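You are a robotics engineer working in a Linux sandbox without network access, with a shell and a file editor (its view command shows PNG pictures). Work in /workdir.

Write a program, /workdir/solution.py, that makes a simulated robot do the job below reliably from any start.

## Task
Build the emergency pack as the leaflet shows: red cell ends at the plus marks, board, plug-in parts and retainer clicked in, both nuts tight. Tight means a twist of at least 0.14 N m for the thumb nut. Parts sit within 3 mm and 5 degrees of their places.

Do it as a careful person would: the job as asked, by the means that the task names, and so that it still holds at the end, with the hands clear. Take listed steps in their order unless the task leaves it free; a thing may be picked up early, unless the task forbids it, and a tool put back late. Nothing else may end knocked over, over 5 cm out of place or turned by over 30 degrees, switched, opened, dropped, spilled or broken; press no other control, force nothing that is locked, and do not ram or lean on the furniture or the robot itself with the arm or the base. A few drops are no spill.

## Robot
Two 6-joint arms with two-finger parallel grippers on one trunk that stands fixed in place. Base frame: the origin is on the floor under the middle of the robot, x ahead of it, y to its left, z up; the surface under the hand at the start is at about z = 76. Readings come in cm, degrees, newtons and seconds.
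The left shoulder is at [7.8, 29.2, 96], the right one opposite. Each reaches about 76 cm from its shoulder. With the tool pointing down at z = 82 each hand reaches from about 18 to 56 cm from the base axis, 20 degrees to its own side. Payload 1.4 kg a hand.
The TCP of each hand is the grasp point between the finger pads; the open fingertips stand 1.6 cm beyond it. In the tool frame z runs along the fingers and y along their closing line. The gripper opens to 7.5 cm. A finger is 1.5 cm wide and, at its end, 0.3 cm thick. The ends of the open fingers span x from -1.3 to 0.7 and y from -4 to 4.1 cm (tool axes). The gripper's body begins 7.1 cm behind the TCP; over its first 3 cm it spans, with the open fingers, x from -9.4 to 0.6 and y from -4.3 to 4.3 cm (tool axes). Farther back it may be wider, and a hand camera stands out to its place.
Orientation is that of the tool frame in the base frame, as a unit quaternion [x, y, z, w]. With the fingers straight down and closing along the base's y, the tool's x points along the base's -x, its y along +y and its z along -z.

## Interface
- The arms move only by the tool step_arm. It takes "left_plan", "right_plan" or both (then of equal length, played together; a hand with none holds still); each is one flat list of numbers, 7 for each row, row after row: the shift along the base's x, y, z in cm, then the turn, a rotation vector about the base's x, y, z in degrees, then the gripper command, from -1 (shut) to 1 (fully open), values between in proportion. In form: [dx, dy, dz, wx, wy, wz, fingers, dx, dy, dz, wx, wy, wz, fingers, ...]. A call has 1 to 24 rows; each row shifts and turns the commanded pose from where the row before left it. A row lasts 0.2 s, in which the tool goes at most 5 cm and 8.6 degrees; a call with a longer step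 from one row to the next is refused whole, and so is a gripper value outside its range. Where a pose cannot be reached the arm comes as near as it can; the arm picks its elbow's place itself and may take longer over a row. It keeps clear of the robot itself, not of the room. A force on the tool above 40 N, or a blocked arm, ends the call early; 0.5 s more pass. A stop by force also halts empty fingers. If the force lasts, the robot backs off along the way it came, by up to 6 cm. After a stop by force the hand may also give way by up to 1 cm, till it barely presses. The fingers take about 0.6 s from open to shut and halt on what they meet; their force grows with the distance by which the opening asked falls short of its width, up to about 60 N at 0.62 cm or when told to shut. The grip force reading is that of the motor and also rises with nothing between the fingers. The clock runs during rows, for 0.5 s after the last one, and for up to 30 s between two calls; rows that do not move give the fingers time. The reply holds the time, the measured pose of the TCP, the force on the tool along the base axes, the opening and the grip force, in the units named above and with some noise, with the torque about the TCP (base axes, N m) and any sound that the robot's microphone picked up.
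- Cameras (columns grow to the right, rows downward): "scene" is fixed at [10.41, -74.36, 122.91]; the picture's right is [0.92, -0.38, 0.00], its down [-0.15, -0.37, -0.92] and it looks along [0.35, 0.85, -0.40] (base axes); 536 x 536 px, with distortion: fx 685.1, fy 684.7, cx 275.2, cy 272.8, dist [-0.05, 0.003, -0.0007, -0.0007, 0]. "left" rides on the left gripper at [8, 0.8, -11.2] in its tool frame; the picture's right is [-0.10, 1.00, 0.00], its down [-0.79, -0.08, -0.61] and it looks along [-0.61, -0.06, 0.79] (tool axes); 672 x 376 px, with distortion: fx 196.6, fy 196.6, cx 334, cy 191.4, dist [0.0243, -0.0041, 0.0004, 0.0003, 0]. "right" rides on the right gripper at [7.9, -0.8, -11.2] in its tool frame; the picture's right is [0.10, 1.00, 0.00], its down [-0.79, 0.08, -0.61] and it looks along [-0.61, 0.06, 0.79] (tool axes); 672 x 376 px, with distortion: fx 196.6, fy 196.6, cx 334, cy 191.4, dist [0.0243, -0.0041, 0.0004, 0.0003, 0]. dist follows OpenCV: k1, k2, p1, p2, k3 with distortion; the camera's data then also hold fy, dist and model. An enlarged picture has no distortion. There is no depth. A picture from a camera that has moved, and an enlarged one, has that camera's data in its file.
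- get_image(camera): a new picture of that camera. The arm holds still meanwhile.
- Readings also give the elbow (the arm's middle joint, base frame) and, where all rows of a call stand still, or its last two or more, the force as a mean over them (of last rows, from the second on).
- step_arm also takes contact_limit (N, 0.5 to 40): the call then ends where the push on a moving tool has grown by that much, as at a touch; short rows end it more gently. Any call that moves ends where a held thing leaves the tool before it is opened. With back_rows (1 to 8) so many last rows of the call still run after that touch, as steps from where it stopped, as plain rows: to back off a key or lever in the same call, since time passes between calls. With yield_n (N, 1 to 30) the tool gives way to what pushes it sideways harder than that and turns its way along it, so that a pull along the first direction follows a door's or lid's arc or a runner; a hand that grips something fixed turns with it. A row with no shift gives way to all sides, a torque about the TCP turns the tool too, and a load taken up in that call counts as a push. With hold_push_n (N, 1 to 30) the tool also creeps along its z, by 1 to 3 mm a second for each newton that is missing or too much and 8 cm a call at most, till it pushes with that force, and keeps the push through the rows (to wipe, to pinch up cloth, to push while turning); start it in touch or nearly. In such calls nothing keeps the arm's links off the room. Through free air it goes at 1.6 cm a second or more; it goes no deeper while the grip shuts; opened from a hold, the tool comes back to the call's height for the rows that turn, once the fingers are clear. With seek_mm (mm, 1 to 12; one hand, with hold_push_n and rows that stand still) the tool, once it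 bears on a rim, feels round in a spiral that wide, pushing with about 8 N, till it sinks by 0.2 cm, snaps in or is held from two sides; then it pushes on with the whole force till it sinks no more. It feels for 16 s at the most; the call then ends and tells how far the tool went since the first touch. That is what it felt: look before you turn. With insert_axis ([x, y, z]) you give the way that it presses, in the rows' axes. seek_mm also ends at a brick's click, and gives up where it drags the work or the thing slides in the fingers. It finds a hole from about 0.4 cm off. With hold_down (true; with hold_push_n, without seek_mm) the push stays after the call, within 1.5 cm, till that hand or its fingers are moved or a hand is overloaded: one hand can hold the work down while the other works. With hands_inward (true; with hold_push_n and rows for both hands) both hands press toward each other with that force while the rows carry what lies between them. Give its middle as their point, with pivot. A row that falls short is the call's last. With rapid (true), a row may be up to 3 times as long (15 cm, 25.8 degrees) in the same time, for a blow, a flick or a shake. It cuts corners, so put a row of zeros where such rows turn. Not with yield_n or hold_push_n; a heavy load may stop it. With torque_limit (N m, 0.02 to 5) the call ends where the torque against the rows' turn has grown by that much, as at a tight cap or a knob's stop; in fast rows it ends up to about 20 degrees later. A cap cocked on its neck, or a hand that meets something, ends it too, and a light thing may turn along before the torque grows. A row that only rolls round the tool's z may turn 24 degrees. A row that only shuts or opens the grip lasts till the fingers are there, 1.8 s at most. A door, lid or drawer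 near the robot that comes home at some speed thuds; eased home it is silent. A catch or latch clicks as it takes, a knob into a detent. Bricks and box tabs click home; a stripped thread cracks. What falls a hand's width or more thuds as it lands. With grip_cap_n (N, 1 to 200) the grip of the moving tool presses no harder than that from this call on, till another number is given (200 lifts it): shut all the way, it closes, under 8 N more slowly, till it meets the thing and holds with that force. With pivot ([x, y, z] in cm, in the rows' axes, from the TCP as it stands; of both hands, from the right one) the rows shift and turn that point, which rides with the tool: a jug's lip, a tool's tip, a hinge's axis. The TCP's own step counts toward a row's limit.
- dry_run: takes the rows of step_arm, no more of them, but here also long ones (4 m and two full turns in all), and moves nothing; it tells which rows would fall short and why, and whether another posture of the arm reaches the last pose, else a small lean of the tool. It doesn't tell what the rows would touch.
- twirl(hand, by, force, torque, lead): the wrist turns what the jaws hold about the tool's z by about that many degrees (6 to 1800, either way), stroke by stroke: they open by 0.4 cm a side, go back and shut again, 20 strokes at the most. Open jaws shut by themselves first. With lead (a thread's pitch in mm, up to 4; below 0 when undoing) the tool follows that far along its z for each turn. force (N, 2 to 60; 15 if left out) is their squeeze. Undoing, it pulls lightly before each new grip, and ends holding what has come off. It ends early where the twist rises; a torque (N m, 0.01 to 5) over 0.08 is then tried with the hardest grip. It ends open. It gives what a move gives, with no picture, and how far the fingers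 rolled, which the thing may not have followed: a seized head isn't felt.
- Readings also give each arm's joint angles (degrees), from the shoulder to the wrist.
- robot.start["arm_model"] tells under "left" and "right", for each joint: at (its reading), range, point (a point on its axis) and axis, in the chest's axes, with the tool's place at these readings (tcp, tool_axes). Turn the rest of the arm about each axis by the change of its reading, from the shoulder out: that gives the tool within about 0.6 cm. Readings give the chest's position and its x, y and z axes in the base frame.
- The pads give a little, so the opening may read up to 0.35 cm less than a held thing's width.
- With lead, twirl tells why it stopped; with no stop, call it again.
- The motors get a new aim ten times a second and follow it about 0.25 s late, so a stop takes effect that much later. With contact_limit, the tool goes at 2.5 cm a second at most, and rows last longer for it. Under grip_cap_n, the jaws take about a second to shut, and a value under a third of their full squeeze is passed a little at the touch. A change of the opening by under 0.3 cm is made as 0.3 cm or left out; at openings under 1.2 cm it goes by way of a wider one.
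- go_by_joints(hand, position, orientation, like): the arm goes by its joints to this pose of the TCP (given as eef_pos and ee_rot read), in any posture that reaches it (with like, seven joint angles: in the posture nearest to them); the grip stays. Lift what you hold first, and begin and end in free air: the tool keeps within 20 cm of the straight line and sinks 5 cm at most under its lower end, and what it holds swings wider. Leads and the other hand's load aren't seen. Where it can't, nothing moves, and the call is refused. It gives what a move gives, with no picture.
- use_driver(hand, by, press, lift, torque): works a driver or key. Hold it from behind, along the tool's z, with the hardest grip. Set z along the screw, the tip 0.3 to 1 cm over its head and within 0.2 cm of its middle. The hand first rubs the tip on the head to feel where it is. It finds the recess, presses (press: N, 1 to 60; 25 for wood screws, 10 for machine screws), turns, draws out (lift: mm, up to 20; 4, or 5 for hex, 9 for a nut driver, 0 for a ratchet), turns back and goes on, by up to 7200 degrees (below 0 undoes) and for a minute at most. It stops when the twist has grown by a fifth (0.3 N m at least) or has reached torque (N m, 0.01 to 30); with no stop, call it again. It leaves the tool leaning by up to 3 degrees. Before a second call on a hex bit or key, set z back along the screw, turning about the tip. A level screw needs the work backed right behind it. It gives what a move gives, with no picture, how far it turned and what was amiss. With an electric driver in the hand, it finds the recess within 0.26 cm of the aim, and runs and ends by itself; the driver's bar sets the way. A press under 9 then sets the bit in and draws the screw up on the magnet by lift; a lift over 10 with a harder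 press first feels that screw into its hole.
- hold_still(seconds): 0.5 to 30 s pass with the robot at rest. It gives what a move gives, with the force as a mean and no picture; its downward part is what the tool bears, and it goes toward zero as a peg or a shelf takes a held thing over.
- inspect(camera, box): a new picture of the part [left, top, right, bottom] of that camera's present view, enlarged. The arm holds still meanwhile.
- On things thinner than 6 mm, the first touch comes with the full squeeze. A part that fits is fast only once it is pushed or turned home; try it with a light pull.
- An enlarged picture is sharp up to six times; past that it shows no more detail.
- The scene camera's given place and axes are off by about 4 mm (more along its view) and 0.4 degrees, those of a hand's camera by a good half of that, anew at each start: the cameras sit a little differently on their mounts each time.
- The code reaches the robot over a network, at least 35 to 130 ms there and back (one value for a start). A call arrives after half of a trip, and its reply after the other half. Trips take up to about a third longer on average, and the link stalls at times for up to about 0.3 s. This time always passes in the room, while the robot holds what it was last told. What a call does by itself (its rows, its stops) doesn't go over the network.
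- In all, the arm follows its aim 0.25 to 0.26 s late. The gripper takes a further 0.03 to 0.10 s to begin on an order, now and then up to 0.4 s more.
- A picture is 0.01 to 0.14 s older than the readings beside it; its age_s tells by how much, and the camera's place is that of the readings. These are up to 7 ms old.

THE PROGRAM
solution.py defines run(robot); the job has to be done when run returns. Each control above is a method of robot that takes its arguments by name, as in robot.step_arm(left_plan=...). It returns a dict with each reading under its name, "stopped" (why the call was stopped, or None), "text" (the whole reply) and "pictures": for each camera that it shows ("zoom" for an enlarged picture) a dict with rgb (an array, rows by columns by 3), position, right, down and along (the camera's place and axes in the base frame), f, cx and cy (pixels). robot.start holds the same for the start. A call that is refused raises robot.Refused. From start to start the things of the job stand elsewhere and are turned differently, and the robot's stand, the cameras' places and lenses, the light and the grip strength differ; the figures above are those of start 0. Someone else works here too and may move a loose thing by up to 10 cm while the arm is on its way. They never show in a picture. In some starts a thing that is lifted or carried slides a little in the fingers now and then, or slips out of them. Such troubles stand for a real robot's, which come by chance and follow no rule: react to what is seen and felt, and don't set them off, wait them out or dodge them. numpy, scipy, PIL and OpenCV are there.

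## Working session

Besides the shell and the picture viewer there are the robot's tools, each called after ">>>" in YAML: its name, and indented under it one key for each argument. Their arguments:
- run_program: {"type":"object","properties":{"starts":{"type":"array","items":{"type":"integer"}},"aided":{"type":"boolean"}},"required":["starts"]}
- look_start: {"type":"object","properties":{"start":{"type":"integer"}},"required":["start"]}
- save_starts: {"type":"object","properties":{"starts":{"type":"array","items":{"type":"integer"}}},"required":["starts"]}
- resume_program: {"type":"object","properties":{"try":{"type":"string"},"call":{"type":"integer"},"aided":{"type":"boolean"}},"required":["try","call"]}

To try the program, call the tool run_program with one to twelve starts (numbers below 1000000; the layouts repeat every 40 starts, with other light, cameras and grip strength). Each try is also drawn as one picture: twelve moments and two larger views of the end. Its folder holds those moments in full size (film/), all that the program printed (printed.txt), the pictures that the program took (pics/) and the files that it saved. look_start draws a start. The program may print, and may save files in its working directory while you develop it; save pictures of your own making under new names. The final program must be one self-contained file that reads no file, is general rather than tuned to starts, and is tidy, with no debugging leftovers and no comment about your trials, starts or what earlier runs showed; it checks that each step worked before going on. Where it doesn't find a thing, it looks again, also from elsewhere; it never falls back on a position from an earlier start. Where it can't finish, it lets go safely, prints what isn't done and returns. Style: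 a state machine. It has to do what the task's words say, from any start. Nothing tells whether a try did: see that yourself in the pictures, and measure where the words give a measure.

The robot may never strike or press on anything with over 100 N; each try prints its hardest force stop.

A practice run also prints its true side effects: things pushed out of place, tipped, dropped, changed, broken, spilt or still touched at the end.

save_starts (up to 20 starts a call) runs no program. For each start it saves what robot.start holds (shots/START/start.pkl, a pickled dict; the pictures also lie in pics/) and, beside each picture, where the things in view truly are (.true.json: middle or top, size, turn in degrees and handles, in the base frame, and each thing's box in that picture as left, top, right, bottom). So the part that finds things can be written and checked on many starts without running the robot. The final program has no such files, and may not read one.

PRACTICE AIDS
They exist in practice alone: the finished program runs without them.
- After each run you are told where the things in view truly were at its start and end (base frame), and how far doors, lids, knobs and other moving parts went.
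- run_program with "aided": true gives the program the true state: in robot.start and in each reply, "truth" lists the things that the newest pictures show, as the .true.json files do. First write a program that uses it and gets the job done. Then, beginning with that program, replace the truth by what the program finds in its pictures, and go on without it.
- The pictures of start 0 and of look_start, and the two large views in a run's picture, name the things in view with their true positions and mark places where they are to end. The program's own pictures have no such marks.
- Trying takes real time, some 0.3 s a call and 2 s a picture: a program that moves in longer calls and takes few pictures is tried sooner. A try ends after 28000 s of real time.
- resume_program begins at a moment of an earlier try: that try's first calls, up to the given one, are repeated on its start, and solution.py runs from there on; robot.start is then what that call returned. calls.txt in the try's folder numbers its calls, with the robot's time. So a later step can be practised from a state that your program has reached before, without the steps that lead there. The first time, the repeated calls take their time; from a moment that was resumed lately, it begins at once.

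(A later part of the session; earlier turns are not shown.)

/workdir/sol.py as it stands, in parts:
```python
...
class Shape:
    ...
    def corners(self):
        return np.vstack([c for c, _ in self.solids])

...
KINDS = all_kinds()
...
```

```bash
cd /workdir && cat src/j_bench.py dev.py hooks.py build.py tr.sh; cat st.py
```

```text
# ------------------------------------------------------------------- bench

LEAFLET_HALF, LEAFLET_LEAN, LEAFLET_TOP, LEAFLET_DEPTH = 21.0, 13.4, 26.5, 19.3


class Bench:
    """What is known about the table and the things on it."""

    def __init__(self):
        self.things = all_things()
        self.case = self.things["case"]
        self.leaflet, self.leaflet_doubt = None, 4.0
        self.table, self.table_corners = np.zeros(CHART_CELLS, bool), None

    def map_out(self, top):
        """Find the leaflet and the table's edges in a top view; tells whether they show."""
        self.leaflet = find_leaflet(top)
        if self.leaflet is None:
            return False
        inside = [apply(thing.pose, thing.kind.hull) for thing in self.placed()]
        self.table_corners = find_table(top, np.vstack(inside + [apply(self.leaflet, rectangle(0, 9, -21, 21, 0))]))
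        (near, right, _), (far, left, _) = self.table_corners
        chart = np.zeros(CHART_CELLS, np.uint8)
        paint(chart, rectangle(max(near, 19), min(far, self.leaflet[0, 3] + 12), max(right, -52), min(left, 52), 0), 1)
        self.table = chart > 0
        return True

    def lost(self):
        return [thing for thing in self.things.values() if thing.pose is None and not thing.fitted and not thing.missing]

    def lose_near(self, place, reach):
        """Give up what is known of the loose things near a place."""
        for thing in self.placed():
            near = np.linalg.norm((apply(thing.pose, thing.kind.hull) - place)[:, :2], axis=1).min() < reach
            if near and thing.host is not None and not thing.fitted:
                thing.lose()

    def placed(self, without=()):
        return [thing for thing in self.things.values()
                if thing.pose is not None and not thing.held and thing not in without]

    def neighbours(self, things, among):
        """Those of some things that lie close to these, the nearest first."""
        points = np.vstack([np.full((1, 2), NEVER)] + [apply(thing.pose, thing.kind.hull)[:, :2] for thing in things])
        apart = {other: cKDTree(points).query(apply(other.pose, other.kind.hull)[:, :2])[0].min()
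                 for other in among if other not in things}
        return [other for other in sorted(apart, key=apart.get) if apart[other] < 5]

    def leaflet_solids(self):
        grow = self.leaflet_doubt
        for step in np.arange(0, LEAFLET_LEAN, 0.5):
            height = LEAFLET_TOP * (step + 0.5) / LEAFLET_LEAN
            yield apply(self.leaflet, rectangle(step - grow, LEAFLET_DEPTH + grow, -LEAFLET_HALF - grow,
                                                LEAFLET_HALF + grow, height))

    def ground(self, without=(), reserved=None, layer=0.0):
        """The heights of all but some things. A layer over the whole table stands for what may lie elsewhere."""
        solids = [apply(thing.pose, corners) for thing in self.placed(without) for corners, _ in thing.kind.shape.solids]
        if self.leaflet is not None:
            solids += self.leaflet_solids()
        if self.lost():
            layer = max(layer, 3.0)
        if layer:
            solids.append(rectangle(0, 100, -75, 75, TABLE_Z + layer))
        return Ground(solids, self.table, reserved)

    def parts(self, thing):
        return [part for part in self.things.values() if part.host is thing and part.fitted]

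    def family(self, thing):
        """A thing and all that is fitted to it."""
        return [thing] + [member for part in self.parts(thing) for member in self.family(part)]

    def assembly(self, thing):
        """The shape of a thing with all that is fitted to it."""
        if not self.parts(thing):
            return thing.kind.shape
        shape = Shape().add(thing.kind.shape)
        for part in self.parts(thing):
            shape.add(self.assembly(part), part.seat, part.done)
        return shape

    def spread(self, thing, shift, turn):
        """How far a thing that has not been lifted may lie from where it was seen."""
        flat = self.flattened(thing.kind, thing.pose)[0] < 0.5 or thing.fitted
        tilt = 0.6 if flat else 5.0
        return spread_about(thing.pose, thing.middle, [shift, shift, 0.12 if flat else 0.2], [tilt, tilt, turn])

    def screen(self, view, points, without):
        """Tell a view which other things may hide these points."""
        eye, middle = view.camera[:3, 3], points.mean(0)
        view.screens = view.screens[:view.own_screens]
        for thing in self.placed(without):
            others = apply(thing.pose, thing.kind.hull)
            beside = np.linalg.norm(np.cross(others - eye, unit(middle - eye)), axis=1).min()
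            if beside < np.linalg.norm(points - middle, axis=1).max() + 1:
                view.screens.append((thing.kind.shape, inv(view.camera) @ thing.pose, -0.03))

    def open_ground(self, top, kind, everywhere=False):
        """For each spot of a top view, how likely a lost thing of this kind is to show there (0 to 1)."""
        chance = np.zeros(top.rgb.shape[:2], np.float32)
        (near, right, _), (far, left, _) = self.table_corners
        fill(chance, top.project(rectangle(near - 3, far, right, left, TABLE_Z)), 1)
        for glow, value in ((2.5, 0.3), (0.6, 0)):
            for thing in self.placed():
                fixture = thing.name in FIXTURES and kind.name not in FIXTURES
                if (thing.kind is kind or not (everywhere or fixture)) and (not value or thing.name in MARKS):
                    corners = apply(thing.pose, thing.kind.hull)
                    fill(chance, top.project((corners[:, None] + circle(0, 0, glow, 0, 8)).reshape(-1, 3)), value)
        behind = np.vstack([rectangle(-0.5, 0, -21.5, 21.5, 0), rectangle(39, 40, -35, 35, 0)])
        fill(chance, top.project(apply(self.leaflet, behind)), 0)
        return chance

    def floor(self, place):
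        """The height of the table, or of the flat thing on it, at a place."""
        for name, height in (("block", 0.6), ("rest", 0.4)):
            thing = self.things[name]
            if thing.pose is not None and (np.abs(apply(inv(thing.pose), place)) < thing.kind.corners.max(0))[:2].all():
                return TABLE_Z + height
        return TABLE_Z

    def flattened(self, kind, T):
        """How far a pose is tilted, and the same pose made to lie flat on its floor."""
        level, middle = kind.squared(T), apply(T, kind.centre)
        lie = max(kind.lies, key=lambda lie: lie[2] @ level[2, :3])
        R = level[:3, :3] @ lie.T
        flat = kind.lying(rz(heading([R[0, 0] + R[1, 1], R[1, 0] - R[0, 1]])) @ lie, middle, self.floor(middle))
        return angle_between(lie[2], level[2, :3]), flat @ inv(level) @ T

    def settled(self, kind, T):
        """A measured pose, made to lie flat on its floor where it nearly does."""
        tilt, flat = self.flattened(kind, T)
        sunk = apply(flat, kind.centre)[2] - apply(T, kind.centre)[2]
        return flat if tilt < min(3.5, 15 / kind.radius) and sunk > -0.3 else shifted(T, max(sunk, 0) * Z)


VIEW_TURNS = grid(range(-100, 101, 25), (-30, -15, 0, 15, 30, 45), (-22, 0, 22))
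VIEW_AXES = np.array([tool_down(yaw, lean) @ rx(tilt) for yaw, lean, tilt in VIEW_TURNS])
SHUT_HAND = np.vstack([BODY_POINTS, place_fingers(0.3, 0)[::6]])


def viewpoints(arm, ground, points, distances=(18, 23, 29, 36, 45), clearance=3.0):
    """Tool poses from which the hand's camera shows these points, with the ways it then looks and the costs."""
    target, mount = points.mean(0), arm.kinematics.mount
    axes = np.repeat(rz(heading(target - arm_base(arm.side))) @ VIEW_AXES, len(distances), 0)
    distance = np.tile(distances, len(VIEW_AXES))
    sights = axes @ mount[:3, :3] @ unit([0, -0.42, 1])
    tools = np.tile(np.eye(4), (len(axes), 1, 1))
    tools[:, :3, :3], tools[:, :3, 3] = axes, target - sights * distance[:, None] - axes @ mount[:3, 3]
    costs = reach_cost(arm, ground, tools) + 0.09 * distance + 5 * (1 + sights[:, 2])
    hand = carried(tools, SHUT_HAND)
    costs += NEVER * (ground.above(ground.wide, hand) < clearance) + 0.5 * np.maximum(21 - hand[..., 0].min(1), 0)
    cameras = tools @ mount
    seen = (points - cameras[:, None, :3, 3]) @ cameras[:, :3, :3]
    u, v = (seen[..., :2] / np.maximum(seen[..., 2:], 0.1)).transpose(2, 0, 1)
    costs += 8 * ((np.abs(u) > 1.5) | (v < -0.9) | (v > np.minimum(np.abs(u) * 1.4, 0.55) - 0.13)).mean(1)
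    rays = target - sights[:, None] * np.linspace(1, 16, 30)[:, None]
    costs += 4 * (ground.above(ground.heights, rays) < 0) * (target[2] > ground.heights[chart_cells(target)])
    costs += np.nan_to_num(np.abs(inverse(arm.side, tools) - arm.q).max(1)) / 90
    usable = np.flatnonzero(costs < NEVER)
    return tools[usable], sights[usable], costs[usable]
"""Development harness: logs, overlays and resumable state round the real program."""
import gzip,sys,os,pickle,time,traceback,glob
os.environ.setdefault('OPENBLAS_NUM_THREADS','1')
import numpy as np, cv2, sol, devlib
cv2.setNumThreads(1)
from sol import *
np.set_printoptions(precision=2,suppress=True,linewidth=220)
LOG=[None]; N=[0]; ROBOT=[None]
NAME={'pack case':'case','pack cover':'cover','control board':'board','battery cell':'cell','thumb nut':'nut','cell rest':'rest','kitting block':'block','leaflet':'leaflet','fuse carrier':'fuse','current selector':'selector','test button':'button','lamp terminal':'lamp','mains terminal':'mains','cell retainer':'retainer'}
Refused=KeyError
def log(*a):
    if LOG[0] is None: return print(*a)
    print(*a,file=LOG[0],flush=True)
class Proxy:
    def __init__(self,robot): self._r=robot; self.calls=0; self.t=robot.start.get('t',0); self.truth={}; self.start=robot.start; self.Refused=robot.Refused
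    def __getattr__(self,k):
        f=getattr(self._r,k)
        def call(**kw):
            self.calls+=1
            try: r=f(**kw)
            except self.Refused as e: log('   REFUSED',k,e); raise
            self.t=r.get('t',self.t)
            for t in r.get('truth',[]):
                n=NAME.get(t['name'],'other'); L=self.truth.setdefault(n,[]); L[:]=[u for u in L if n in('cell','nut') and np.linalg.norm(np.subtract(u['centre'],t['centre']))>1][-4:]+[t]
            if k=='dry_run':
                if any('fall short' in x for x in r): log('   dry:',[v for x,v in r.items() if 'fall short' in x][0][:150])
            elif k not in('inspect','get_image'):
                ex=[l for l in r['text'].split('\n') if l and not l.startswith(('t:','left_','right_','chest','left joints','right joints','truth'))]
                opts={a:b for a,b in kw.items() if not a.endswith('_plan') and a!='seconds'}
                if ex or opts or r.get('stopped'):
                    s=kw.get('hand') or ('left' if 'left_plan' in kw else 'right')
                    log(f'   #{self.calls} {k} {opts} F',r[s+'_force'],'M',r[s+'_ft_torque'][2],'o',r[s+'_opening'],'z',r[s+'_eef_pos'][2],'|',r.get('stopped') or '','|',' '.join(ex)[:400])
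            return r
        return call
def _get(self):
    d=dict(self.__dict__); d.pop('smooth'); return d
def _set(self,d):
    self.__dict__.update(d); self.smooth=cv2.GaussianBlur(self.rgb.astype(np.float32),(0,0),0.8)
View.__getstate__=_get; View.__setstate__=_set
FIXED={**{('kind',k):v for k,v in KINDS.items()},**{('shape',k):v for k,v in SHAPES.items()}}; IDS={id(v):k for k,v in FIXED.items()}
def save(obj,path):
    class P(pickle.Pickler):
        def persistent_id(self,o): return ('robot',) if isinstance(o,Proxy) else IDS.get(id(o))
    with gzip.open(path,'wb',compresslevel=1) as f: P(f).dump(obj)
def load(path,robot=None):
    class U(pickle.Unpickler):
        def find_class(self,m,n): return KeyError if n=='Refused' else super().find_class(m,n)
        def persistent_load(self,k): return robot if k==('robot',) else FIXED[k]
    return U((gzip.open if open(path,'rb').read(2)==b'\x1f\x8b' else open)(path,'rb')).load()
def draw(view,items,tag):
    N[0]+=1; name=f'dbg/{N[0]:03d}_{tag}'.replace(' ','')
    cv2.imwrite(name+'.jpg',devlib.overlay(vars(sol),view,items,1,f'{N[0]} {tag}')); save((view,items),name+'.pkl'); return N[0]
def vs_truth(name,middle):
    L=ROBOT[0].truth.get(name.split()[0]) if ROBOT[0] else None
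    if not L: return ''
    t=min(L,key=lambda t:np.linalg.norm(middle-t['centre'])); return f"err {middle-t['centre']} (true yaw {t['yaw']} tilt {t['tilt']})"
def wrap_method(cls,name):
    def deco(hook):
        f=getattr(cls,name); setattr(cls,name,lambda *a,**k: hook(f,*a,**k))
    return deco
exec(open('/workdir/hooks.py').read())
def upgrade(job,r):
    """Give an old pickled state the attributes that were added since."""
    class S: start=pickle.load(open('/workdir/shots/0/start.pkl','rb')); Refused=KeyError
    new=Job(S)
    for a,b in [(job,new),(job.worker,new.worker),(job.bench,new.bench),*zip(job.worker.arms,new.worker.arms),*zip(job.bench.things.values(),new.bench.things.values())]:
        for k,v in vars(b).items(): a.__dict__.setdefault(k,v)
    job.worker.__dict__.pop('refused',None)
def run(robot):
    os.makedirs('dbg',exist_ok=True); os.makedirs('st',exist_ok=True); LOG[0]=open('log.txt','w'); r=ROBOT[0]=Proxy(robot); t0=time.time()
    cfg=eval(open('/workdir/cfg.txt').read())
    if robot.start.get('t',1)>0:
        job,r.calls,r.t,r.truth=load(cfg['resume'],r); log('resumed',cfg['resume'],job.state); upgrade(job,r)
    else: job=Job(r)
    if 'hook' in cfg: exec(open(cfg['hook']).read(),{**globals(),'job':job,'r':r})
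    try:
        while job.state is not None:
            name=job.state.name; th=getattr(job,'thing',None)
            log(f'[{r.calls}] t={r.t:.0f} cpu={time.process_time():.0f} {name} {th.name if th else ""}')
            save((job,r.calls,r.t,r.truth),f'st/{r.calls:04d}_{name}.pkl')
            if name in cfg.get('stop',()) or (th and f'{name} {th.name}' in cfg.get('stop',())) or time.time()-t0>cfg.get('limit',1e9): break
            job.step()
    except Exception:
        log(traceback.format_exc()); print(traceback.format_exc()[-600:])
    log(f'END calls {r.calls} t={r.t:.0f} cpu={time.process_time():.0f} real={time.time()-t0:.0f}')
@wrap_method(Job,'calibrate')
def _(f,self):
    out=f(self); C=self.worker.calibration
    log('  misses',np.sort(list(C.solve().values())).round(0))
    for a in self.worker.arms: log('  ',a.side,a.kinematics.errors)
    for k,T in C.marks.items(): log('  ',k,round(heading(T[:,0]),1),vs_truth(k,apply(T,KINDS[k].centre)))
    L=self.bench.leaflet; log('   leaflet',round(heading(L[:,0])-90,1),vs_truth('leaflet',apply(L,[9.65,0,13.3])))
    return out
LAST={}
@wrap_method(Guess,'refine')
def _(f,self,view,*a):
    out=f(self,view,*a); self.view=view; return out
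_rg=sol.ranked_guesses
def _ranked(guesses):
    R=_rg(guesses); g=R[0][1]
    if LAST.get('v') is not g.view:
        LAST['v']=g.view; n=draw(g.view,[(g.kind.shape,g.pose)],g.kind.name)
        log(f'    view {n}',' | '.join(f'{h.kind.name[:4]} {m:.2f} s{h.supports[-1]:.2f} a{h.agreed[-1]/h.areas[-1]:.2f} d{h.kind.turn_between(h.pose,g.pose):.0f}' for m,h in R[:4]))
    return R
sol.ranked_guesses=_ranked
@wrap_method(Worker,'examine')
def _(f,self,place,things):
    log('  examine',place,[t.name for t in things]); t=f(self,place,things)
    if t: log('  found',t.name,t.middle,'up',t.pose[2,:3],'yaw x/y',round(heading(t.pose[:,0])),round(heading(t.pose[:,1])),vs_truth(t.name,t.middle))
    return t
_fs=sol.find_shape
def _find(shape,T,view,spread,reach):
    fit=_fs(shape,T,view,spread,reach); LAST['fit']=(shape,T,fit); LAST['view']=view; LAST.get('all',[]).append(fit); return fit
sol.find_shape=_find
def fitlog(tag,view,frame=np.eye(4)):
    shape,T,fit=LAST['fit']; n=draw(view,[(shape,fit.pose)],tag); c=shape.corners().mean(0); R=frame[:3,:3]
    log(f'    {n} {tag} s{fit.support:.2f} n{fit.count} sw{getattr(fit,"swell",0):.3f} moved',R.T@(apply(fit.pose,c)-apply(T,c)),(R.T@gap(T,fit.pose)[1]).round(1))
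@wrap_method(Fitter,'measure')
def _(f,self,arm,view,thing,*a,**k):
    try: return f(self,arm,view,thing,*a,**k)
    finally: fitlog(thing.name,view)
@wrap_method(Fitter,'measure_load')
def _(f,self,arm,view,*a,**k):
    th=arm.load; before=th.in_hand; LAST['all']=[]
    try: return f(self,arm,view,*a,**k)
    finally:
        tool=view.camera@inv(arm.kinematics.mount); A=LAST.pop('all'); fit=next((x for x in A if np.allclose(x.pose,tool@th.in_hand)),A[0])
        LAST['fit']=(LAST['fit'][0],tool@before,fit); fitlog('held_'+th.name,view,arm.pose)
        if len(A)>1: log('      wide',np.array([x.support for x in A]))
        if ROBOT[0] and ROBOT[0].truth: log('      held',vs_truth(th.name,apply(tool@th.in_hand,th.kind.centre)))
@wrap_method(Fitter,'find_in_seat')
def _(f,self,arm,thing):
    out=f(self,arm,thing); fitlog('seat_'+thing.name,LAST['view']); truth_rel(self.bench,thing); return out
def truth_rel(b,th):
    r=ROBOT[0]
    if not r.truth: return
    c=r.truth['case'][0]; C=pose([c['centre'][0],c['centre'][1],76],rz(c['yaw'])); want=apply(inv(b.case.pose)@th.home,th.kind.centre)
    L=[(apply(inv(C),t['centre']),t) for t in r.truth[th.kind.name]]; p,t=min(L,key=lambda x:np.linalg.norm(x[0]-want))
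    log('   truth in case',th.name,p,'want',want,'yaw',t['yaw']-c['yaw'],'tilt',t['tilt'],'case',c['centre'],c['yaw'])
def tilt(T): return round(angle_between(T[:3,2],-Z)),round(heading(T[:3,1]))
@wrap_method(Fitter,'pick')
def _(f,self,arm,th,grasp,width):
    tool=th.kind.squared(th.pose)@grasp; log('  pick',arm.side,th.name,th.middle,f'width {width:.2f} lean/y',tilt(tool),'q',inverse(arm.side,tool).round())
    out=f(self,arm,th,grasp,width); log('   ->',out,'opening',arm.opening); return out
@wrap_method(Fitter,'hover')
def _(f,self,arm,tool,*a):
    if arm.load: log('  hover',arm.side,tool[:3,3],'lean/y',tilt(tool),'q',inverse(arm.side,tool).round())
    return f(self,arm,tool,*a)
TRACE=[None]
@wrap_method(Arm,'shift')
def _(f,self,by):
    c=self.clicks; f(self,by)
    if TRACE[0] is not None: TRACE[0].append((self.pose[2,3],self.force[2],self.clicks-c))
def traced(tag,z0,f,arm,*a,**k):
    TRACE[0]=[]; f0=arm.force[2]
    try: out=f(*a,**k); return out
    finally: log('   '+tag,' '.join(f'{z-z0:.2f}:{F-f0:.0f}'+'*'*c for z,F,c in TRACE[0])); TRACE[0]=None
@wrap_method(Arm,'push')
def _(f,self,z,*a): return traced('push',z,f,self,self,z,*a)
@wrap_method(Arm,'descend')
def _(f,self,T,*a,**k): return traced('descend',T[2,3],f,self,self,T,*a,**k)
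@wrap_method(Fitter,'enter')
def _(f,self,arm,aim):
    out=f(self,arm,aim); log(f'   entered {out:.2f}'); return out
@wrap_method(Job,'step')
def _(f,self):
    n=len(self.troubles); f(self)
    for t in self.troubles[n:]: log('  TROUBLE',t)
    if self.worker.calibrated: self.worker.calibration.sightings={}
@wrap_method(Fitter,'measure_stud')
def _(f,self,view,nut):
    f(self,view,nut); n=draw(view,[(STUD,nut.home)],'stud'); log('   ',n,'stud',nut.seat[:3,3])
_sp=sol.find_spin
def _spin(shape,T,view):
    U=_sp(shape,T,view); log('      spin',round(rotvec(inv(T)@U)[2],1),'up %.2f'%U[2,2],'yaw',round(heading(U[:,0]),1)); return U
sol.find_spin=_spin
@wrap_method(Fitter,'stroke')
def _(f,self,arm,nut,twists):
    n=len(twists); out=f(self,arm,nut,twists); r=ROBOT[0]; s=''
    if r.truth: t=min(r.truth['nut'][-2:],key=lambda t:np.linalg.norm(t['centre']-nut.home[:3,3])); s=f"true z {t['centre'][2]} yaw {t['yaw']}"
    log('  stroke',np.array(twists[n:]),'base',np.median(twists).round(2),out,s); return out
@wrap_method(Fitter,'start_thread')
def _(f,self,arm,nut):
    out=f(self,arm,nut); log('  caught',out); return out
"""Concatenate src into sol.py (for development) or solution.py (with 'final')."""
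import glob,sys,os
text=''.join(open(f).read() for f in sorted(glob.glob('/workdir/src/*.py')))
compile(text,'sol.py','exec')
open('/workdir/sol.tmp','w').write(text); os.replace('/workdir/sol.tmp','/workdir/sol.py')
open('/workdir/solution.py','w').write(text if 'final' in sys.argv else "import sys; sys.path.insert(0,'/workdir')\nfrom dev import run\n")
print(len(text.splitlines()),'lines')
#!/bin/bash
# compact story of runs: tr.sh 030
for d in runs/$1_start${2:-*}; do echo "== $d $(tail -1 $d/log.txt)"; awk '/^\[/{s=$1" "$4" "$5" "$6} /TROUBLE/{sub(/  TROUBLE/,""); print "  " s ":" $0}' $d/log.txt | cut -c1-150 | uniq -f1 | head -${3:-14}; done
"""Statistics of a batch: st.py 030"""
import sys,glob,re,collections
for d in sorted(glob.glob(f'runs/{sys.argv[1]}_start*'),key=lambda d:int(d.split('start')[1])):
    L=open(d+'/log.txt').read().split('\n'); picks=collections.Counter(); ins=collections.Counter(); notes=[]; state=''
    for i,l in enumerate(L):
        m=re.match(r'\[(\d+)\] t=\d+ cpu=\d+ (\w+) ?(.*)',l)
        if m:
            state=m[2]
            if state=='PICK': picks[m[3].replace(' ','')[:3]+m[3][-1:]*m[3][-1:].isdigit()]+=1
            if state=='INSERT': ins[m[3]]+=1
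            if state=='PRESS': notes.append('press '+m[3])
        m=re.match(r'\s+(\d+) held_(\S+( \d)?) s(\S+) n\d+ sw\S+ moved \[(.*?)\] \[(.*?)\]',l)
        if m:
            v=[float(x) for x in m[5].split()]; w=[float(x) for x in m[6].split()]
            if max(map(abs,v))>(0.3 if state=='PICK' else 0.12) or max(map(abs,w))>(6 if state=='PICK' else 4) and m[2]!='button' or float(m[4])<0.58: notes.append(f'{m[1]} {state} {m[2]} s{m[4]} {v} {w}')
    print(d[5:],'picks',' '.join(f'{k}{v}' if not k[-1].isdigit() else f'{k}:{v}' for k,v in picks.items()),'| re-inserts',{k:v for k,v in ins.items() if v>1})
    if len(sys.argv)<3:
        for n in notes[:12]: print('     ',n)
```

```bash
cd /workdir && ./tr.sh 030 && cat > tmp/k.py <<'E'
from sol import *
for k,v in KINDS.items(): print(k, round(v.radius,2), v.corners.min(0).round(2), v.corners.max(0).round(2))
E
./py tmp/k.py; sed -n 1,60p layouts.py
```

```text
== runs/030_start1 END calls 967 t=1066 cpu=195 real=1159
  [385] CARRY selector : the left arm was stopped in row 17 (left hand): the held thing left the tool; the commanded pose is now the measured one
  [592] CARRY fuse : the left arm was stopped in row 7 (left hand): the held thing left the tool; the commanded pose is now the measured one
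  [909] CHOOSE fuse : there is no way to go on with the selector
  [917] CHOOSE selector : there is no way to go on with the selector
== runs/030_start16 END calls 439 t=533 cpu=91 real=617
== runs/030_start2 END calls 884 t=946 cpu=166 real=1088
  [789] CARRY selector : the left arm was stopped in row 22 (left hand): the held thing left the tool; the commanded pose is now the measured one
== runs/030_start3 END calls 1668 t=1917 cpu=231 real=2392
  [337] PICK selector : the fingers meet something beside the selector
  [568] PICK mains : the mains does not show in the hand
  [1159] CARRY nut 1: the right arm was stopped in row 3 (right hand): the held thing left the tool; the commanded pose is now the measured one
== runs/030_start4 END calls 1719 t=1989 cpu=233 real=2502
  [335] CARRY selector : the left arm was stopped in row 13 (left hand): the held thing left the tool; the commanded pose is now the measured one
  [995] CARRY cell 3: the right arm was stopped in row 1 (right hand): the held thing left the tool; the commanded pose is now the measured one
  [1047] PICK retainer : the retainer is not where it was
  [1479] SET_DOWN nut 2: the right arm was stopped in row 1 (right hand): the held thing left the tool; the commanded pose is now the measured one
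== runs/030_start5 END calls 3060 t=3141 cpu=398 real=3258
  [1278] CARRY cell 1: the left arm was stopped in row 4 (left hand): the held thing left the tool; the commanded pose is now the measured one
  [1435] CHOOSE cell 2: there is no way to go on with the cell 3
== runs/030_start7 END calls 1666 t=2084 cpu=237 real=2580
  [735] PICK button : the button is not where it was
== runs/030_start9 END calls 447 t=607 cpu=130 real=721
  [338] CARRY case : there is no way to take the case on
  [341] CHOOSE case : there is no way to go on with the board
rest 7.29 [-6.5 -3.2  0. ] [6.5 3.2 1.7]
block 12.22 [-10.  -7.   0.] [10.   7.   1.2]
selector 1.36 [-0.6 -0.7  0. ] [0.6 0.7 2. ]
fuse 1.75 [-0.5  -1.35  0.  ] [0.5  1.35 2.  ]
mains 1.62 [-0.55 -1.15  0.  ] [0.55 1.15 2.  ]
lamp 1.45 [-0.55 -0.9   0.  ] [0.55 0.9  2.  ]
button 1.87 [-0.55 -0.55  0.  ] [0.55 0.55 3.4 ]
retainer 3.98 [-3.6 -0.9  0. ] [3.6 0.9 2.9]
cell 2.71 [-0.72 -2.5  -0.72] [0.72 2.52 0.72]
nut 1.66 [-1.08 -1.08  0.  ] [1.08 1.08 1.3 ]
board 7.51 [-7.  -2.5  0. ] [7.  2.5 2.1]
cover 14.36 [-14.   -2.9   0. ] [14.   2.9  2.6]
case 14.51 [-14.   -2.9   0. ] [14.    2.9   4.95]
"""Benches made from the truth of the saved starts, for offline planning tests."""
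from dev import *
import json
def truth_of(s):
    th={}
    for f in glob.glob(f'/workdir/shots/{s}/pics/*.true.json'):
        for t in json.load(open(f))['things']: th[t['name'],tuple(t['centre'])]=t
    return list(th.values())
def truth_pose(t):
    n=NAME[t['name']]; k=KINDS[n]; yaw,tilt=t['yaw'],t['tilt']
    if n in PLUGS and tilt>45: R=rz(yaw)@ry(-90)
    elif n=='retainer' and tilt>135: R=rz(yaw)@rx(180)
    elif n=='retainer' and tilt>45: R=rz(yaw)@rx(90)
    elif n=='nut' and 45<tilt<135: R=rz(yaw)@ry(90)
    else: R=rz(yaw)
    return pose(np.array(t['centre'])-R@k.centre,R)
class FakeRobot:
    Refused=KeyError
    def __init__(s,n): s.start=pickle.load(open(f'/workdir/shots/{n}/start.pkl','rb'))
def world(s):
    w=Fitter(FakeRobot(s)); b=w.bench; cnt={}
    for t in truth_of(s):
        n=NAME[t['name']]
        if n=='leaflet': continue
        if n in('cell','nut'): cnt[n]=cnt.get(n,0)+1; n=f'{n} {cnt[n]}'
        th=b.things[n]; T=truth_pose(t); low=apply(T,th.kind.corners)[:,2].min(); th.seen=shifted(T,max(76-low,0)*Z)
    for th in b.things.values(): th.missing=th.pose is None
    c=b.case.middle; b.leaflet=pose([c[0]+14,c[1],76]); b.leaflet_doubt=0.7
    pts=np.vstack([apply(t.pose,t.kind.hull) for t in b.placed()]); ch=np.zeros(CHART_CELLS,np.uint8); paint(ch,pts,1); b.table=ch>0
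    return w
def chart(b,extra=(),label=''):
    g=b.ground(); im=np.clip((g.heights-76)*50+60*(g.heights>76),0,255).astype(np.uint8); im=np.dstack([im,im,np.maximum(im,40*b.table.astype(np.uint8))]).copy()
    for T,k in extra:
        p=((apply(T,k.hull)[:,1::-1]-CHART_LOW[::-1])/CHART_STEP).astype(np.int32); cv2.polylines(im,[cv2.convexHull(p)],True,(0,255,0),4)
    for sd in SIDE: cv2.circle(im,(int((arm_base(sd)[1]+75)*10),60),475,(255,128,0),2)
    im=cv2.resize(im[120:820,200:1300][::-1,::-1],None,fx=0.3,fy=0.3,interpolation=cv2.INTER_AREA); cv2.putText(im,label,(3,15),0,0.5,(0,255,255),1); return im
```

```bash
cd /workdir && cat src/i_colours.py
```

```text
# ----------------------------------------------------------------- colours

def table_colour(views):
    """The usual colour of the table in one camera's pictures."""
    points = grid(np.arange(34, 60.0), np.arange(-36, 36.0), [TABLE_Z])
    found = []
    for view in views:
        seen = apply(inv(view.camera), points)
        shown = (seen[:, 2] > 1) & view.within(view.pixels(seen)) & ~view.screened(seen)
        found.append(view.colours(view.pixels(seen))[shown])
    return np.median(np.vstack(found), 0)


def ramp(values, low, high):
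    return np.clip((values - low) / (high - low), 0, 1)


# Hue, its tolerance, and the least saturation.
HUES = {"green": (95, 22, 0.3), "red": (-25, 7, 0.6), "brown": (-10, 4.5, 0.4), "orange": (1, 6, 0.6),
        "gold": (18, 7, 0.5), "blue": (186, 20, 0.4)}


def likeness(view, colour, scale):
    """How well each pixel fits a colour, from 0 to 1; `scale` is in pixels to the centimetre."""
    light, warmth, green = view.tints()
    saturation = np.hypot(warmth, 1.15 * green)
    if colour in HUES:
        hue, tolerance, least = HUES[colour]
        off = np.abs(wrap(np.degrees(np.arctan2(1.15 * green, warmth)) - hue))
        return ramp(saturation, 0.4 * least, least) * ramp(off, 1.7 * tolerance, tolerance)
    if colour == "white":
        white = ramp(light + 2 * warmth, 0.2, 0.45) * ramp(saturation, 0.5, 0.35) * ramp(warmth, 0.02, 0.08)
        return np.maximum(white, ramp(view.smooth.min(2), 205, 225))
    tone = light + 2 * warmth if colour == "grey" else light
    small = cv2.resize(tone, None, fx=2 / scale, fy=2 / scale, interpolation=cv2.INTER_AREA)
    around = cv2.medianBlur(np.clip(128 + 100 * small, 0, 255).astype(np.uint8), 13 if colour == "grey" else 25)
    tone = tone - (cv2.resize(around, tone.shape[::-1]).astype(np.float32) - 128) / 100
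    return (ramp(tone, 0.08, 0.25) if colour == "grey" else ramp(tone, -0.25, -0.55)) * ramp(saturation, 0.35, 0.2)


def top_view(views, z):
    """The plane at height z as if seen from far above: each spot has the median of its colours in the views."""
    picture = {"rgb": np.zeros((340, 540, 3), np.uint8), "f": 8000.0, "cx": 270.0, "cy": 170.0}
    camera = pose([52, 0, z + 2000], np.column_stack([-Y, -X, -Z]))
    points = View(picture, camera).on_plane(grid(range(340), range(540))[:, ::-1], z).astype(np.float32)
    layers = np.full((len(views), 340, 540, 3), 255, np.uint8)
    counts = np.zeros((340, 540), int)
    grey = np.full(3, 110.0)
    for layer, view in zip(layers, views):
        seen = apply(inv(view.camera).astype(np.float32), points).reshape(340, 540, 3)
        pixels = view.pixels(seen).astype(np.float32)
        shown = (cv2.remap(view.clear(), pixels, None, cv2.INTER_NEAREST) > 0) & (seen[..., 2] > 1)
        shown &= view.camera[2, 3] - z > 0.4 * np.linalg.norm(seen, axis=2)
        colours = (cv2.remap(view.rgb, pixels, None, cv2.INTER_LINEAR)[shown] + 8.0) * (grey + 8) / (view.table + 8) - 8
        layer[shown] = np.clip(colours, 0, 254)
        counts += shown
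    layers.sort(axis=0, kind="stable")
    middle = sum(np.take_along_axis(layers, k[None, :, :, None], 0)[0] / 2
                 for k in (np.maximum(counts - 1, 0) // 2, np.minimum(counts // 2, len(views) - 1)))
    picture["rgb"] = np.where(counts[..., None] > 0, middle, grey).astype(np.uint8)
    top = View(picture, camera)
    top.table = grey
    return top


def top_views(views):
    """Top views at the heights of small parts."""
    return [top_view(views, TABLE_Z + z) for z in (0.6, 1.3)]


def best_matches(top, values, boxes, headings):
    """Scores and poses at which weighted boxes (x0, x1, y0, y1, weight) gather the most of a top view's values."""
    values = cv2.resize(np.float32(values), None, fx=0.5, fy=0.5, interpolation=cv2.INTER_AREA)
    half = math.ceil(2 * max(np.hypot(max(np.abs(box[:2])), max(np.abs(box[2:4]))) for box in boxes))
    scores = []
    for angle in headings:
        kernel = np.zeros((2 * half + 1,) * 2, np.float32)
        for *sides, weight in boxes:
            mask = np.zeros_like(kernel)
            fill(mask, half - 2 * (rectangle(*sides, 0) @ rz(angle).T)[:, 1::-1], 1)
            kernel += weight * mask / mask.sum()
        scores.append(cv2.filter2D(values, -1, kernel, borderType=cv2.BORDER_CONSTANT))
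    best, angles = np.max(scores, 0), np.array(headings)[np.argmax(scores, 0)]
    while True:
        _, score, _, pixel = cv2.minMaxLoc(best)
        yield score, pose([*top.on_plane(2 * np.array(pixel) + 0.5, TABLE_Z)[:2], TABLE_Z], rz(angles[pixel[::-1]]))
        cv2.circle(best, pixel, 6, -1, -1)


def find_leaflet(top):
    """The middle of the leaflet's foot, with x pointing away from the reader; None if it doesn't show."""
    boxes = [(0, 2.5, -21, 21, 0.5), (0, 9, -20, 20, 0.5), (-2.5, 0, -21, 21, -0.6),
             (0, 2, 21, 25, -0.2), (0, 2, -25, -21, -0.2)]
    score, T = next(best_matches(top, likeness(top, "white", 4), boxes, np.arange(-60, 61, 1.5)))
    return T if score > 0.45 else None


def white_outlines(view):
    light, warmth, green = view.tints()
    glaring = view.smooth.min(2) > 218
    for white in ((light > 0.1) & (warmth > 0.05) & (light + warmth > 0.3), light + warmth > 0.42):
        white = cv2.morphologyEx(np.uint8(white | glaring | (green > 0.1)), cv2.MORPH_CLOSE, np.ones((3, 3), np.uint8))
        yield from cv2.findContours(white, cv2.RETR_EXTERNAL, cv2.CHAIN_APPROX_SIMPLE)[0]


def white_bars(view):
    """The case and the cover, as far as a picture shows them whole: names and rough poses."""
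    _, warmth, green = view.tints()
    for outline in white_outlines(view):
        if cv2.contourArea(outline) < 600 or not view.within(outline[:, 0], 1).all():
            continue
        rim = view.on_plane(outline[:, 0], TABLE_Z + 1.3)[:, :2]
        middle, (length, width), angle = cv2.minAreaRect(rim.astype(np.float32))
        if length < width:
            length, width, angle = width, length, angle + 90
        if not (23 < length < 36 and 4.5 < width < 12):
            continue
        inside = cv2.fillConvexPoly(np.zeros(green.shape, np.uint8), cv2.convexHull(outline), 1) > 0
        for name, marked, least in (("cover", green > 0.1, 0.04), ("case", (warmth > 0.3) & (green < -0.08), 0.003)):
            if (marked & inside).sum() > least * inside.sum():
                mark = np.median(view.on_plane(np.argwhere(marked & inside)[:, ::-1], TABLE_Z + 1.3), 0)
                ahead = (mark[:2] - middle) @ rz(angle)[:2, 0] > 0
                yield name, pose([*middle, TABLE_Z], rz(angle + 180 * ahead))
                break


def first_edge(top, start, outward, span, reach):
    """How far from a line, going outward, a top view shows the first long straight edge; None if there is none."""
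    along = np.cross(Z, outward)
    steps, offsets = np.arange(0, reach, 0.25), np.linspace(*sorted(span @ along), 150)
    strength = np.zeros(len(steps))
    for slope in np.arange(-0.03, 0.031, 0.005):
        depth = start + steps[:, None] + slope * (offsets - offsets.mean())
        points = depth[..., None] * outward + offsets[:, None] * along + TABLE_Z * Z
        inner, outer = (np.log(top.colours(top.project(points + k * outward)) + 8) for k in (-0.4, 0.4))
        strength = np.maximum(strength, np.percentile(np.abs(inner - outer).max(2), 35, axis=1))
    edges = np.flatnonzero(strength > 0.035)
    return steps[edges[0]] if len(edges) else None


def find_table(top, inside):
    """Two corners of the table's top, as far as its edges show round some points that lie on it."""
    corners = np.array([inside.min(0) - 15 * Y, inside.max(0) + 15 * Y]) * [1, 1, 0]
    for row, outward, limit in ((0, -X, -TRUNK_X), (0, -Y, 66), (1, Y, 66), (1, X, 90)):
        start = corners[row] @ outward
        way = first_edge(top, start + 1, outward, corners, limit - start - 1) if limit > start + 2 else None
        corners[row] += outward * (max(limit - start, 0) if way is None else way)
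    return corners


def paints(name):
    """The coloured patches of a kind of thing, the foremost last: a colour, and the corners of a solid or a face."""
    solids = [corners for corners, _ in SHAPES[name].solids]
    if name == "cell":
        return list(zip(("green", "red"), solids))
    if name == "board":
        frames = [(PART_COLOURS[part], rectangle(x - 0.86, x + 0.86, -half_y - 0.72, half_y + 0.72, 0.2))
                  for part, (x, _, half_y) in PLUGS.items() if part != "lamp"]
        return [("green", solids[0])] + frames + [("gold", solids[2])]
    if name == "cover":
        return [("white", solids[0]), ("green", rectangle(-10.5, 4.45, 0.67, 2.3, 2.6))]
    if name == "case":
        return [("white", corners) for corners in solids[:5]]
    return [(PART_COLOURS[name], corners) for corners in solids if name in PART_COLOURS]


PART_COLOURS = {"selector": "blue", "fuse": "brown", "mains": "orange", "lamp": "grey", "button": "gold",
                "nut": "gold", "retainer": "black"}
PAINTS = {name: paints(name) for name in SHAPES}


class Silhouette:
    """Compares the coloured patches of a kind of thing, at trial poses, with a picture."""

    def __init__(self, view, kind, place):
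        self.view, self.kind = view, kind
        scale = view.scale(place)
        self.shrink = min(1.0, 25 / math.sqrt(kind.radius) / scale)
        self.scale = scale * self.shrink
        self.colours = list(dict.fromkeys(colour for colour, _ in PAINTS[kind.name]))
        self.maps = [cv2.resize((2 * likeness(view, colour, scale) - 1) * view.clear(), None, fx=self.shrink,
                                fy=self.shrink, interpolation=cv2.INTER_AREA) for colour in self.colours]

    def match(self, T, reach=0.0):
        """The area that agrees less that which doesn't, the whole area, and the pose slid by up to `reach`."""
        patches = [(self.view.project(apply(T, corners)) + 0.5) * self.shrink - 0.5
                   for _, corners in PAINTS[self.kind.name]]
        low, high = np.floor(np.vstack(patches).min(0)), np.ceil(np.vstack(patches).max(0))
        size, slide = np.minimum(high - low + 1, 600).astype(int), int(reach * self.scale)
        labels = np.zeros(size[::-1], np.uint8)
        for (colour, _), pixels in zip(PAINTS[self.kind.name], patches):
            fill(labels, pixels - low, 1 + self.colours.index(colour))
        move = np.column_stack([np.eye(2), slide - low])
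        total = sum(cv2.matchTemplate(cv2.warpAffine(values, move, tuple(map(int, size + 2 * slide))),
                                      np.float32(labels == k + 1), cv2.TM_CCORR) for k, values in enumerate(self.maps))
        _, best, _, step = cv2.minMaxLoc(total)
        middle = apply(T, self.kind.centre)
        there = self.view.on_plane(self.view.project(middle) + (np.array(step) - slide) / self.shrink, middle[2])
        area = self.scale ** -2
        return best * area, max(np.count_nonzero(labels), 1) * area, shifted(T, there - middle) if slide else T


class Guess:
    """A pose that a thing may have, and how well the pictures so far bear it out."""

    def __init__(self, kind, T, spread):
        self.kind, self.pose, self.spread = kind, T, spread
        self.supports, self.agreed, self.areas = [], [], []

    def refine(self, view, silhouette, reach):
        """Fit it to one more picture."""
        spread = self.spread + spread_about(self.pose, apply(self.pose, self.kind.centre), 0.1, 0.5)
        fit = find_shape(self.kind.shape, self.pose, view, spread, reach)
        self.pose, self.spread = fit.pose, np.linalg.inv(fit.information)
        agreed, area, _ = silhouette.match(fit.pose) if silhouette else (1.0, 1.0, None)
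        self.supports.append(fit.support)
        self.agreed.append(agreed)
        self.areas.append(area)
        return self

    def merit(self, area=0.0):
        """Up to 1; `area` is how much of the thing's colour there is to explain."""
        agreement = sum(self.agreed) / max(sum(self.areas), area)
        return np.mean(self.supports) + 0.1 * (agreement - 0.5) * (self.kind.radius < 6)


def first_guesses(view, kind, place, floor, reach=2.0):
    """The poses in which a thing of this kind near `place` would look most like the picture."""
    silhouette = Silhouette(view, kind, place) if PAINTS[kind.name] else None
    poses = []
    for lie in kind.lies:
        upright = lie[2, 2] ** 2 > 0.5
        span = 1 if upright and kind.name == "nut" else 360 / len(kind.turns) if upright else 360
        poses += [kind.lying(rz(a) @ lie, place, floor) for a in np.arange(0, span, min(12, 40 / kind.radius))]
    rankings = [search_edges(kind.shape, poses, view, reach, 5, len(poses))]
    if silhouette:
        rankings.append(sorted(((score, T) for score, _, T in (silhouette.match(T, reach) for T in poses)),
                               key=lambda item: -item[0]))
    chosen = []
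    for ranked in rankings:
        best = []
        for _, T in ranked:
            if len(best) < 2 + len(kind.lies) and all(kind.turn_between(T, other) > 17 for other in best):
                best.append(T)
        chosen += best
    lean = 1.0 if kind.name in FIXTURES else 12.0
    return [Guess(kind, T, spread_about(T, apply(T, kind.centre), [1, 1, 0.04 * lean], [lean, lean, 12]))
            .refine(view, silhouette, 0.3) for T in chosen]


def ranked_guesses(guesses):
    area = max(sum(guess.agreed) for guess in guesses)
    return sorted(((guess.merit(area), guess) for guess in guesses), key=lambda item: -item[0])


def likely_places(tops, kind, allowed):
    """Where the top views show the colour of this kind of thing, the likeliest place first."""
    if kind.radius > 6:
        if kind.name in FIXTURES:
            light, warmth, green = tops[0].tints()
            coloured = np.uint8((np.hypot(warmth, green) > 0.15) | (green > 0.03))
            values = np.where(cv2.dilate(coloured, np.ones((3, 3))), 0.3, np.clip(-35 * green - light, 0, 1))
        else:
            values = likeness(tops[kind.name != "board"], PAINTS[kind.name][0][0], 4)
            values = cv2.morphologyEx(np.float32(values), cv2.MORPH_CLOSE, np.ones((9, 9)))
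        (x, y, _), edge = kind.corners.max(0), 1.5
        inner = x * y / ((x + edge) * (y + edge) - x * y)
        boxes = [(-x, x, -y, y, 1 + inner), (-x - edge, x + edge, -y - edge, y + edge, -1 - inner)]
        matches = best_matches(tops[0], values * (allowed > 0), boxes, range(0, 180, 5))
        return [T[:3, 3] for score, T in itertools.islice(matches, 4) if score > 0.1]
    colour, blur = PAINTS[kind.name][0][0], 1.2 * kind.radius
    maps = [np.float32(likeness(top, colour, 4)) * (allowed > 0) for top in tops]
    maps = np.array([cv2.GaussianBlur(m, (0, 0), blur) - cv2.GaussianBlur(m, (0, 0), 3 * blur) for m in maps])
    values, places = maps.max(0) * (allowed if colour == "grey" else np.float32(allowed > 0)), []
    while len(places) < 7:
        _, best, _, pixel = cv2.minMaxLoc(values)
        if best < 0.04:
            break
        top = tops[maps[:, pixel[1], pixel[0]].argmax()]
        places.append(top.on_plane(pixel, top.camera[2, 3] - 2000))
        cv2.circle(values, pixel, int(4 * kind.radius + 3), 0, -1)
    return places
```

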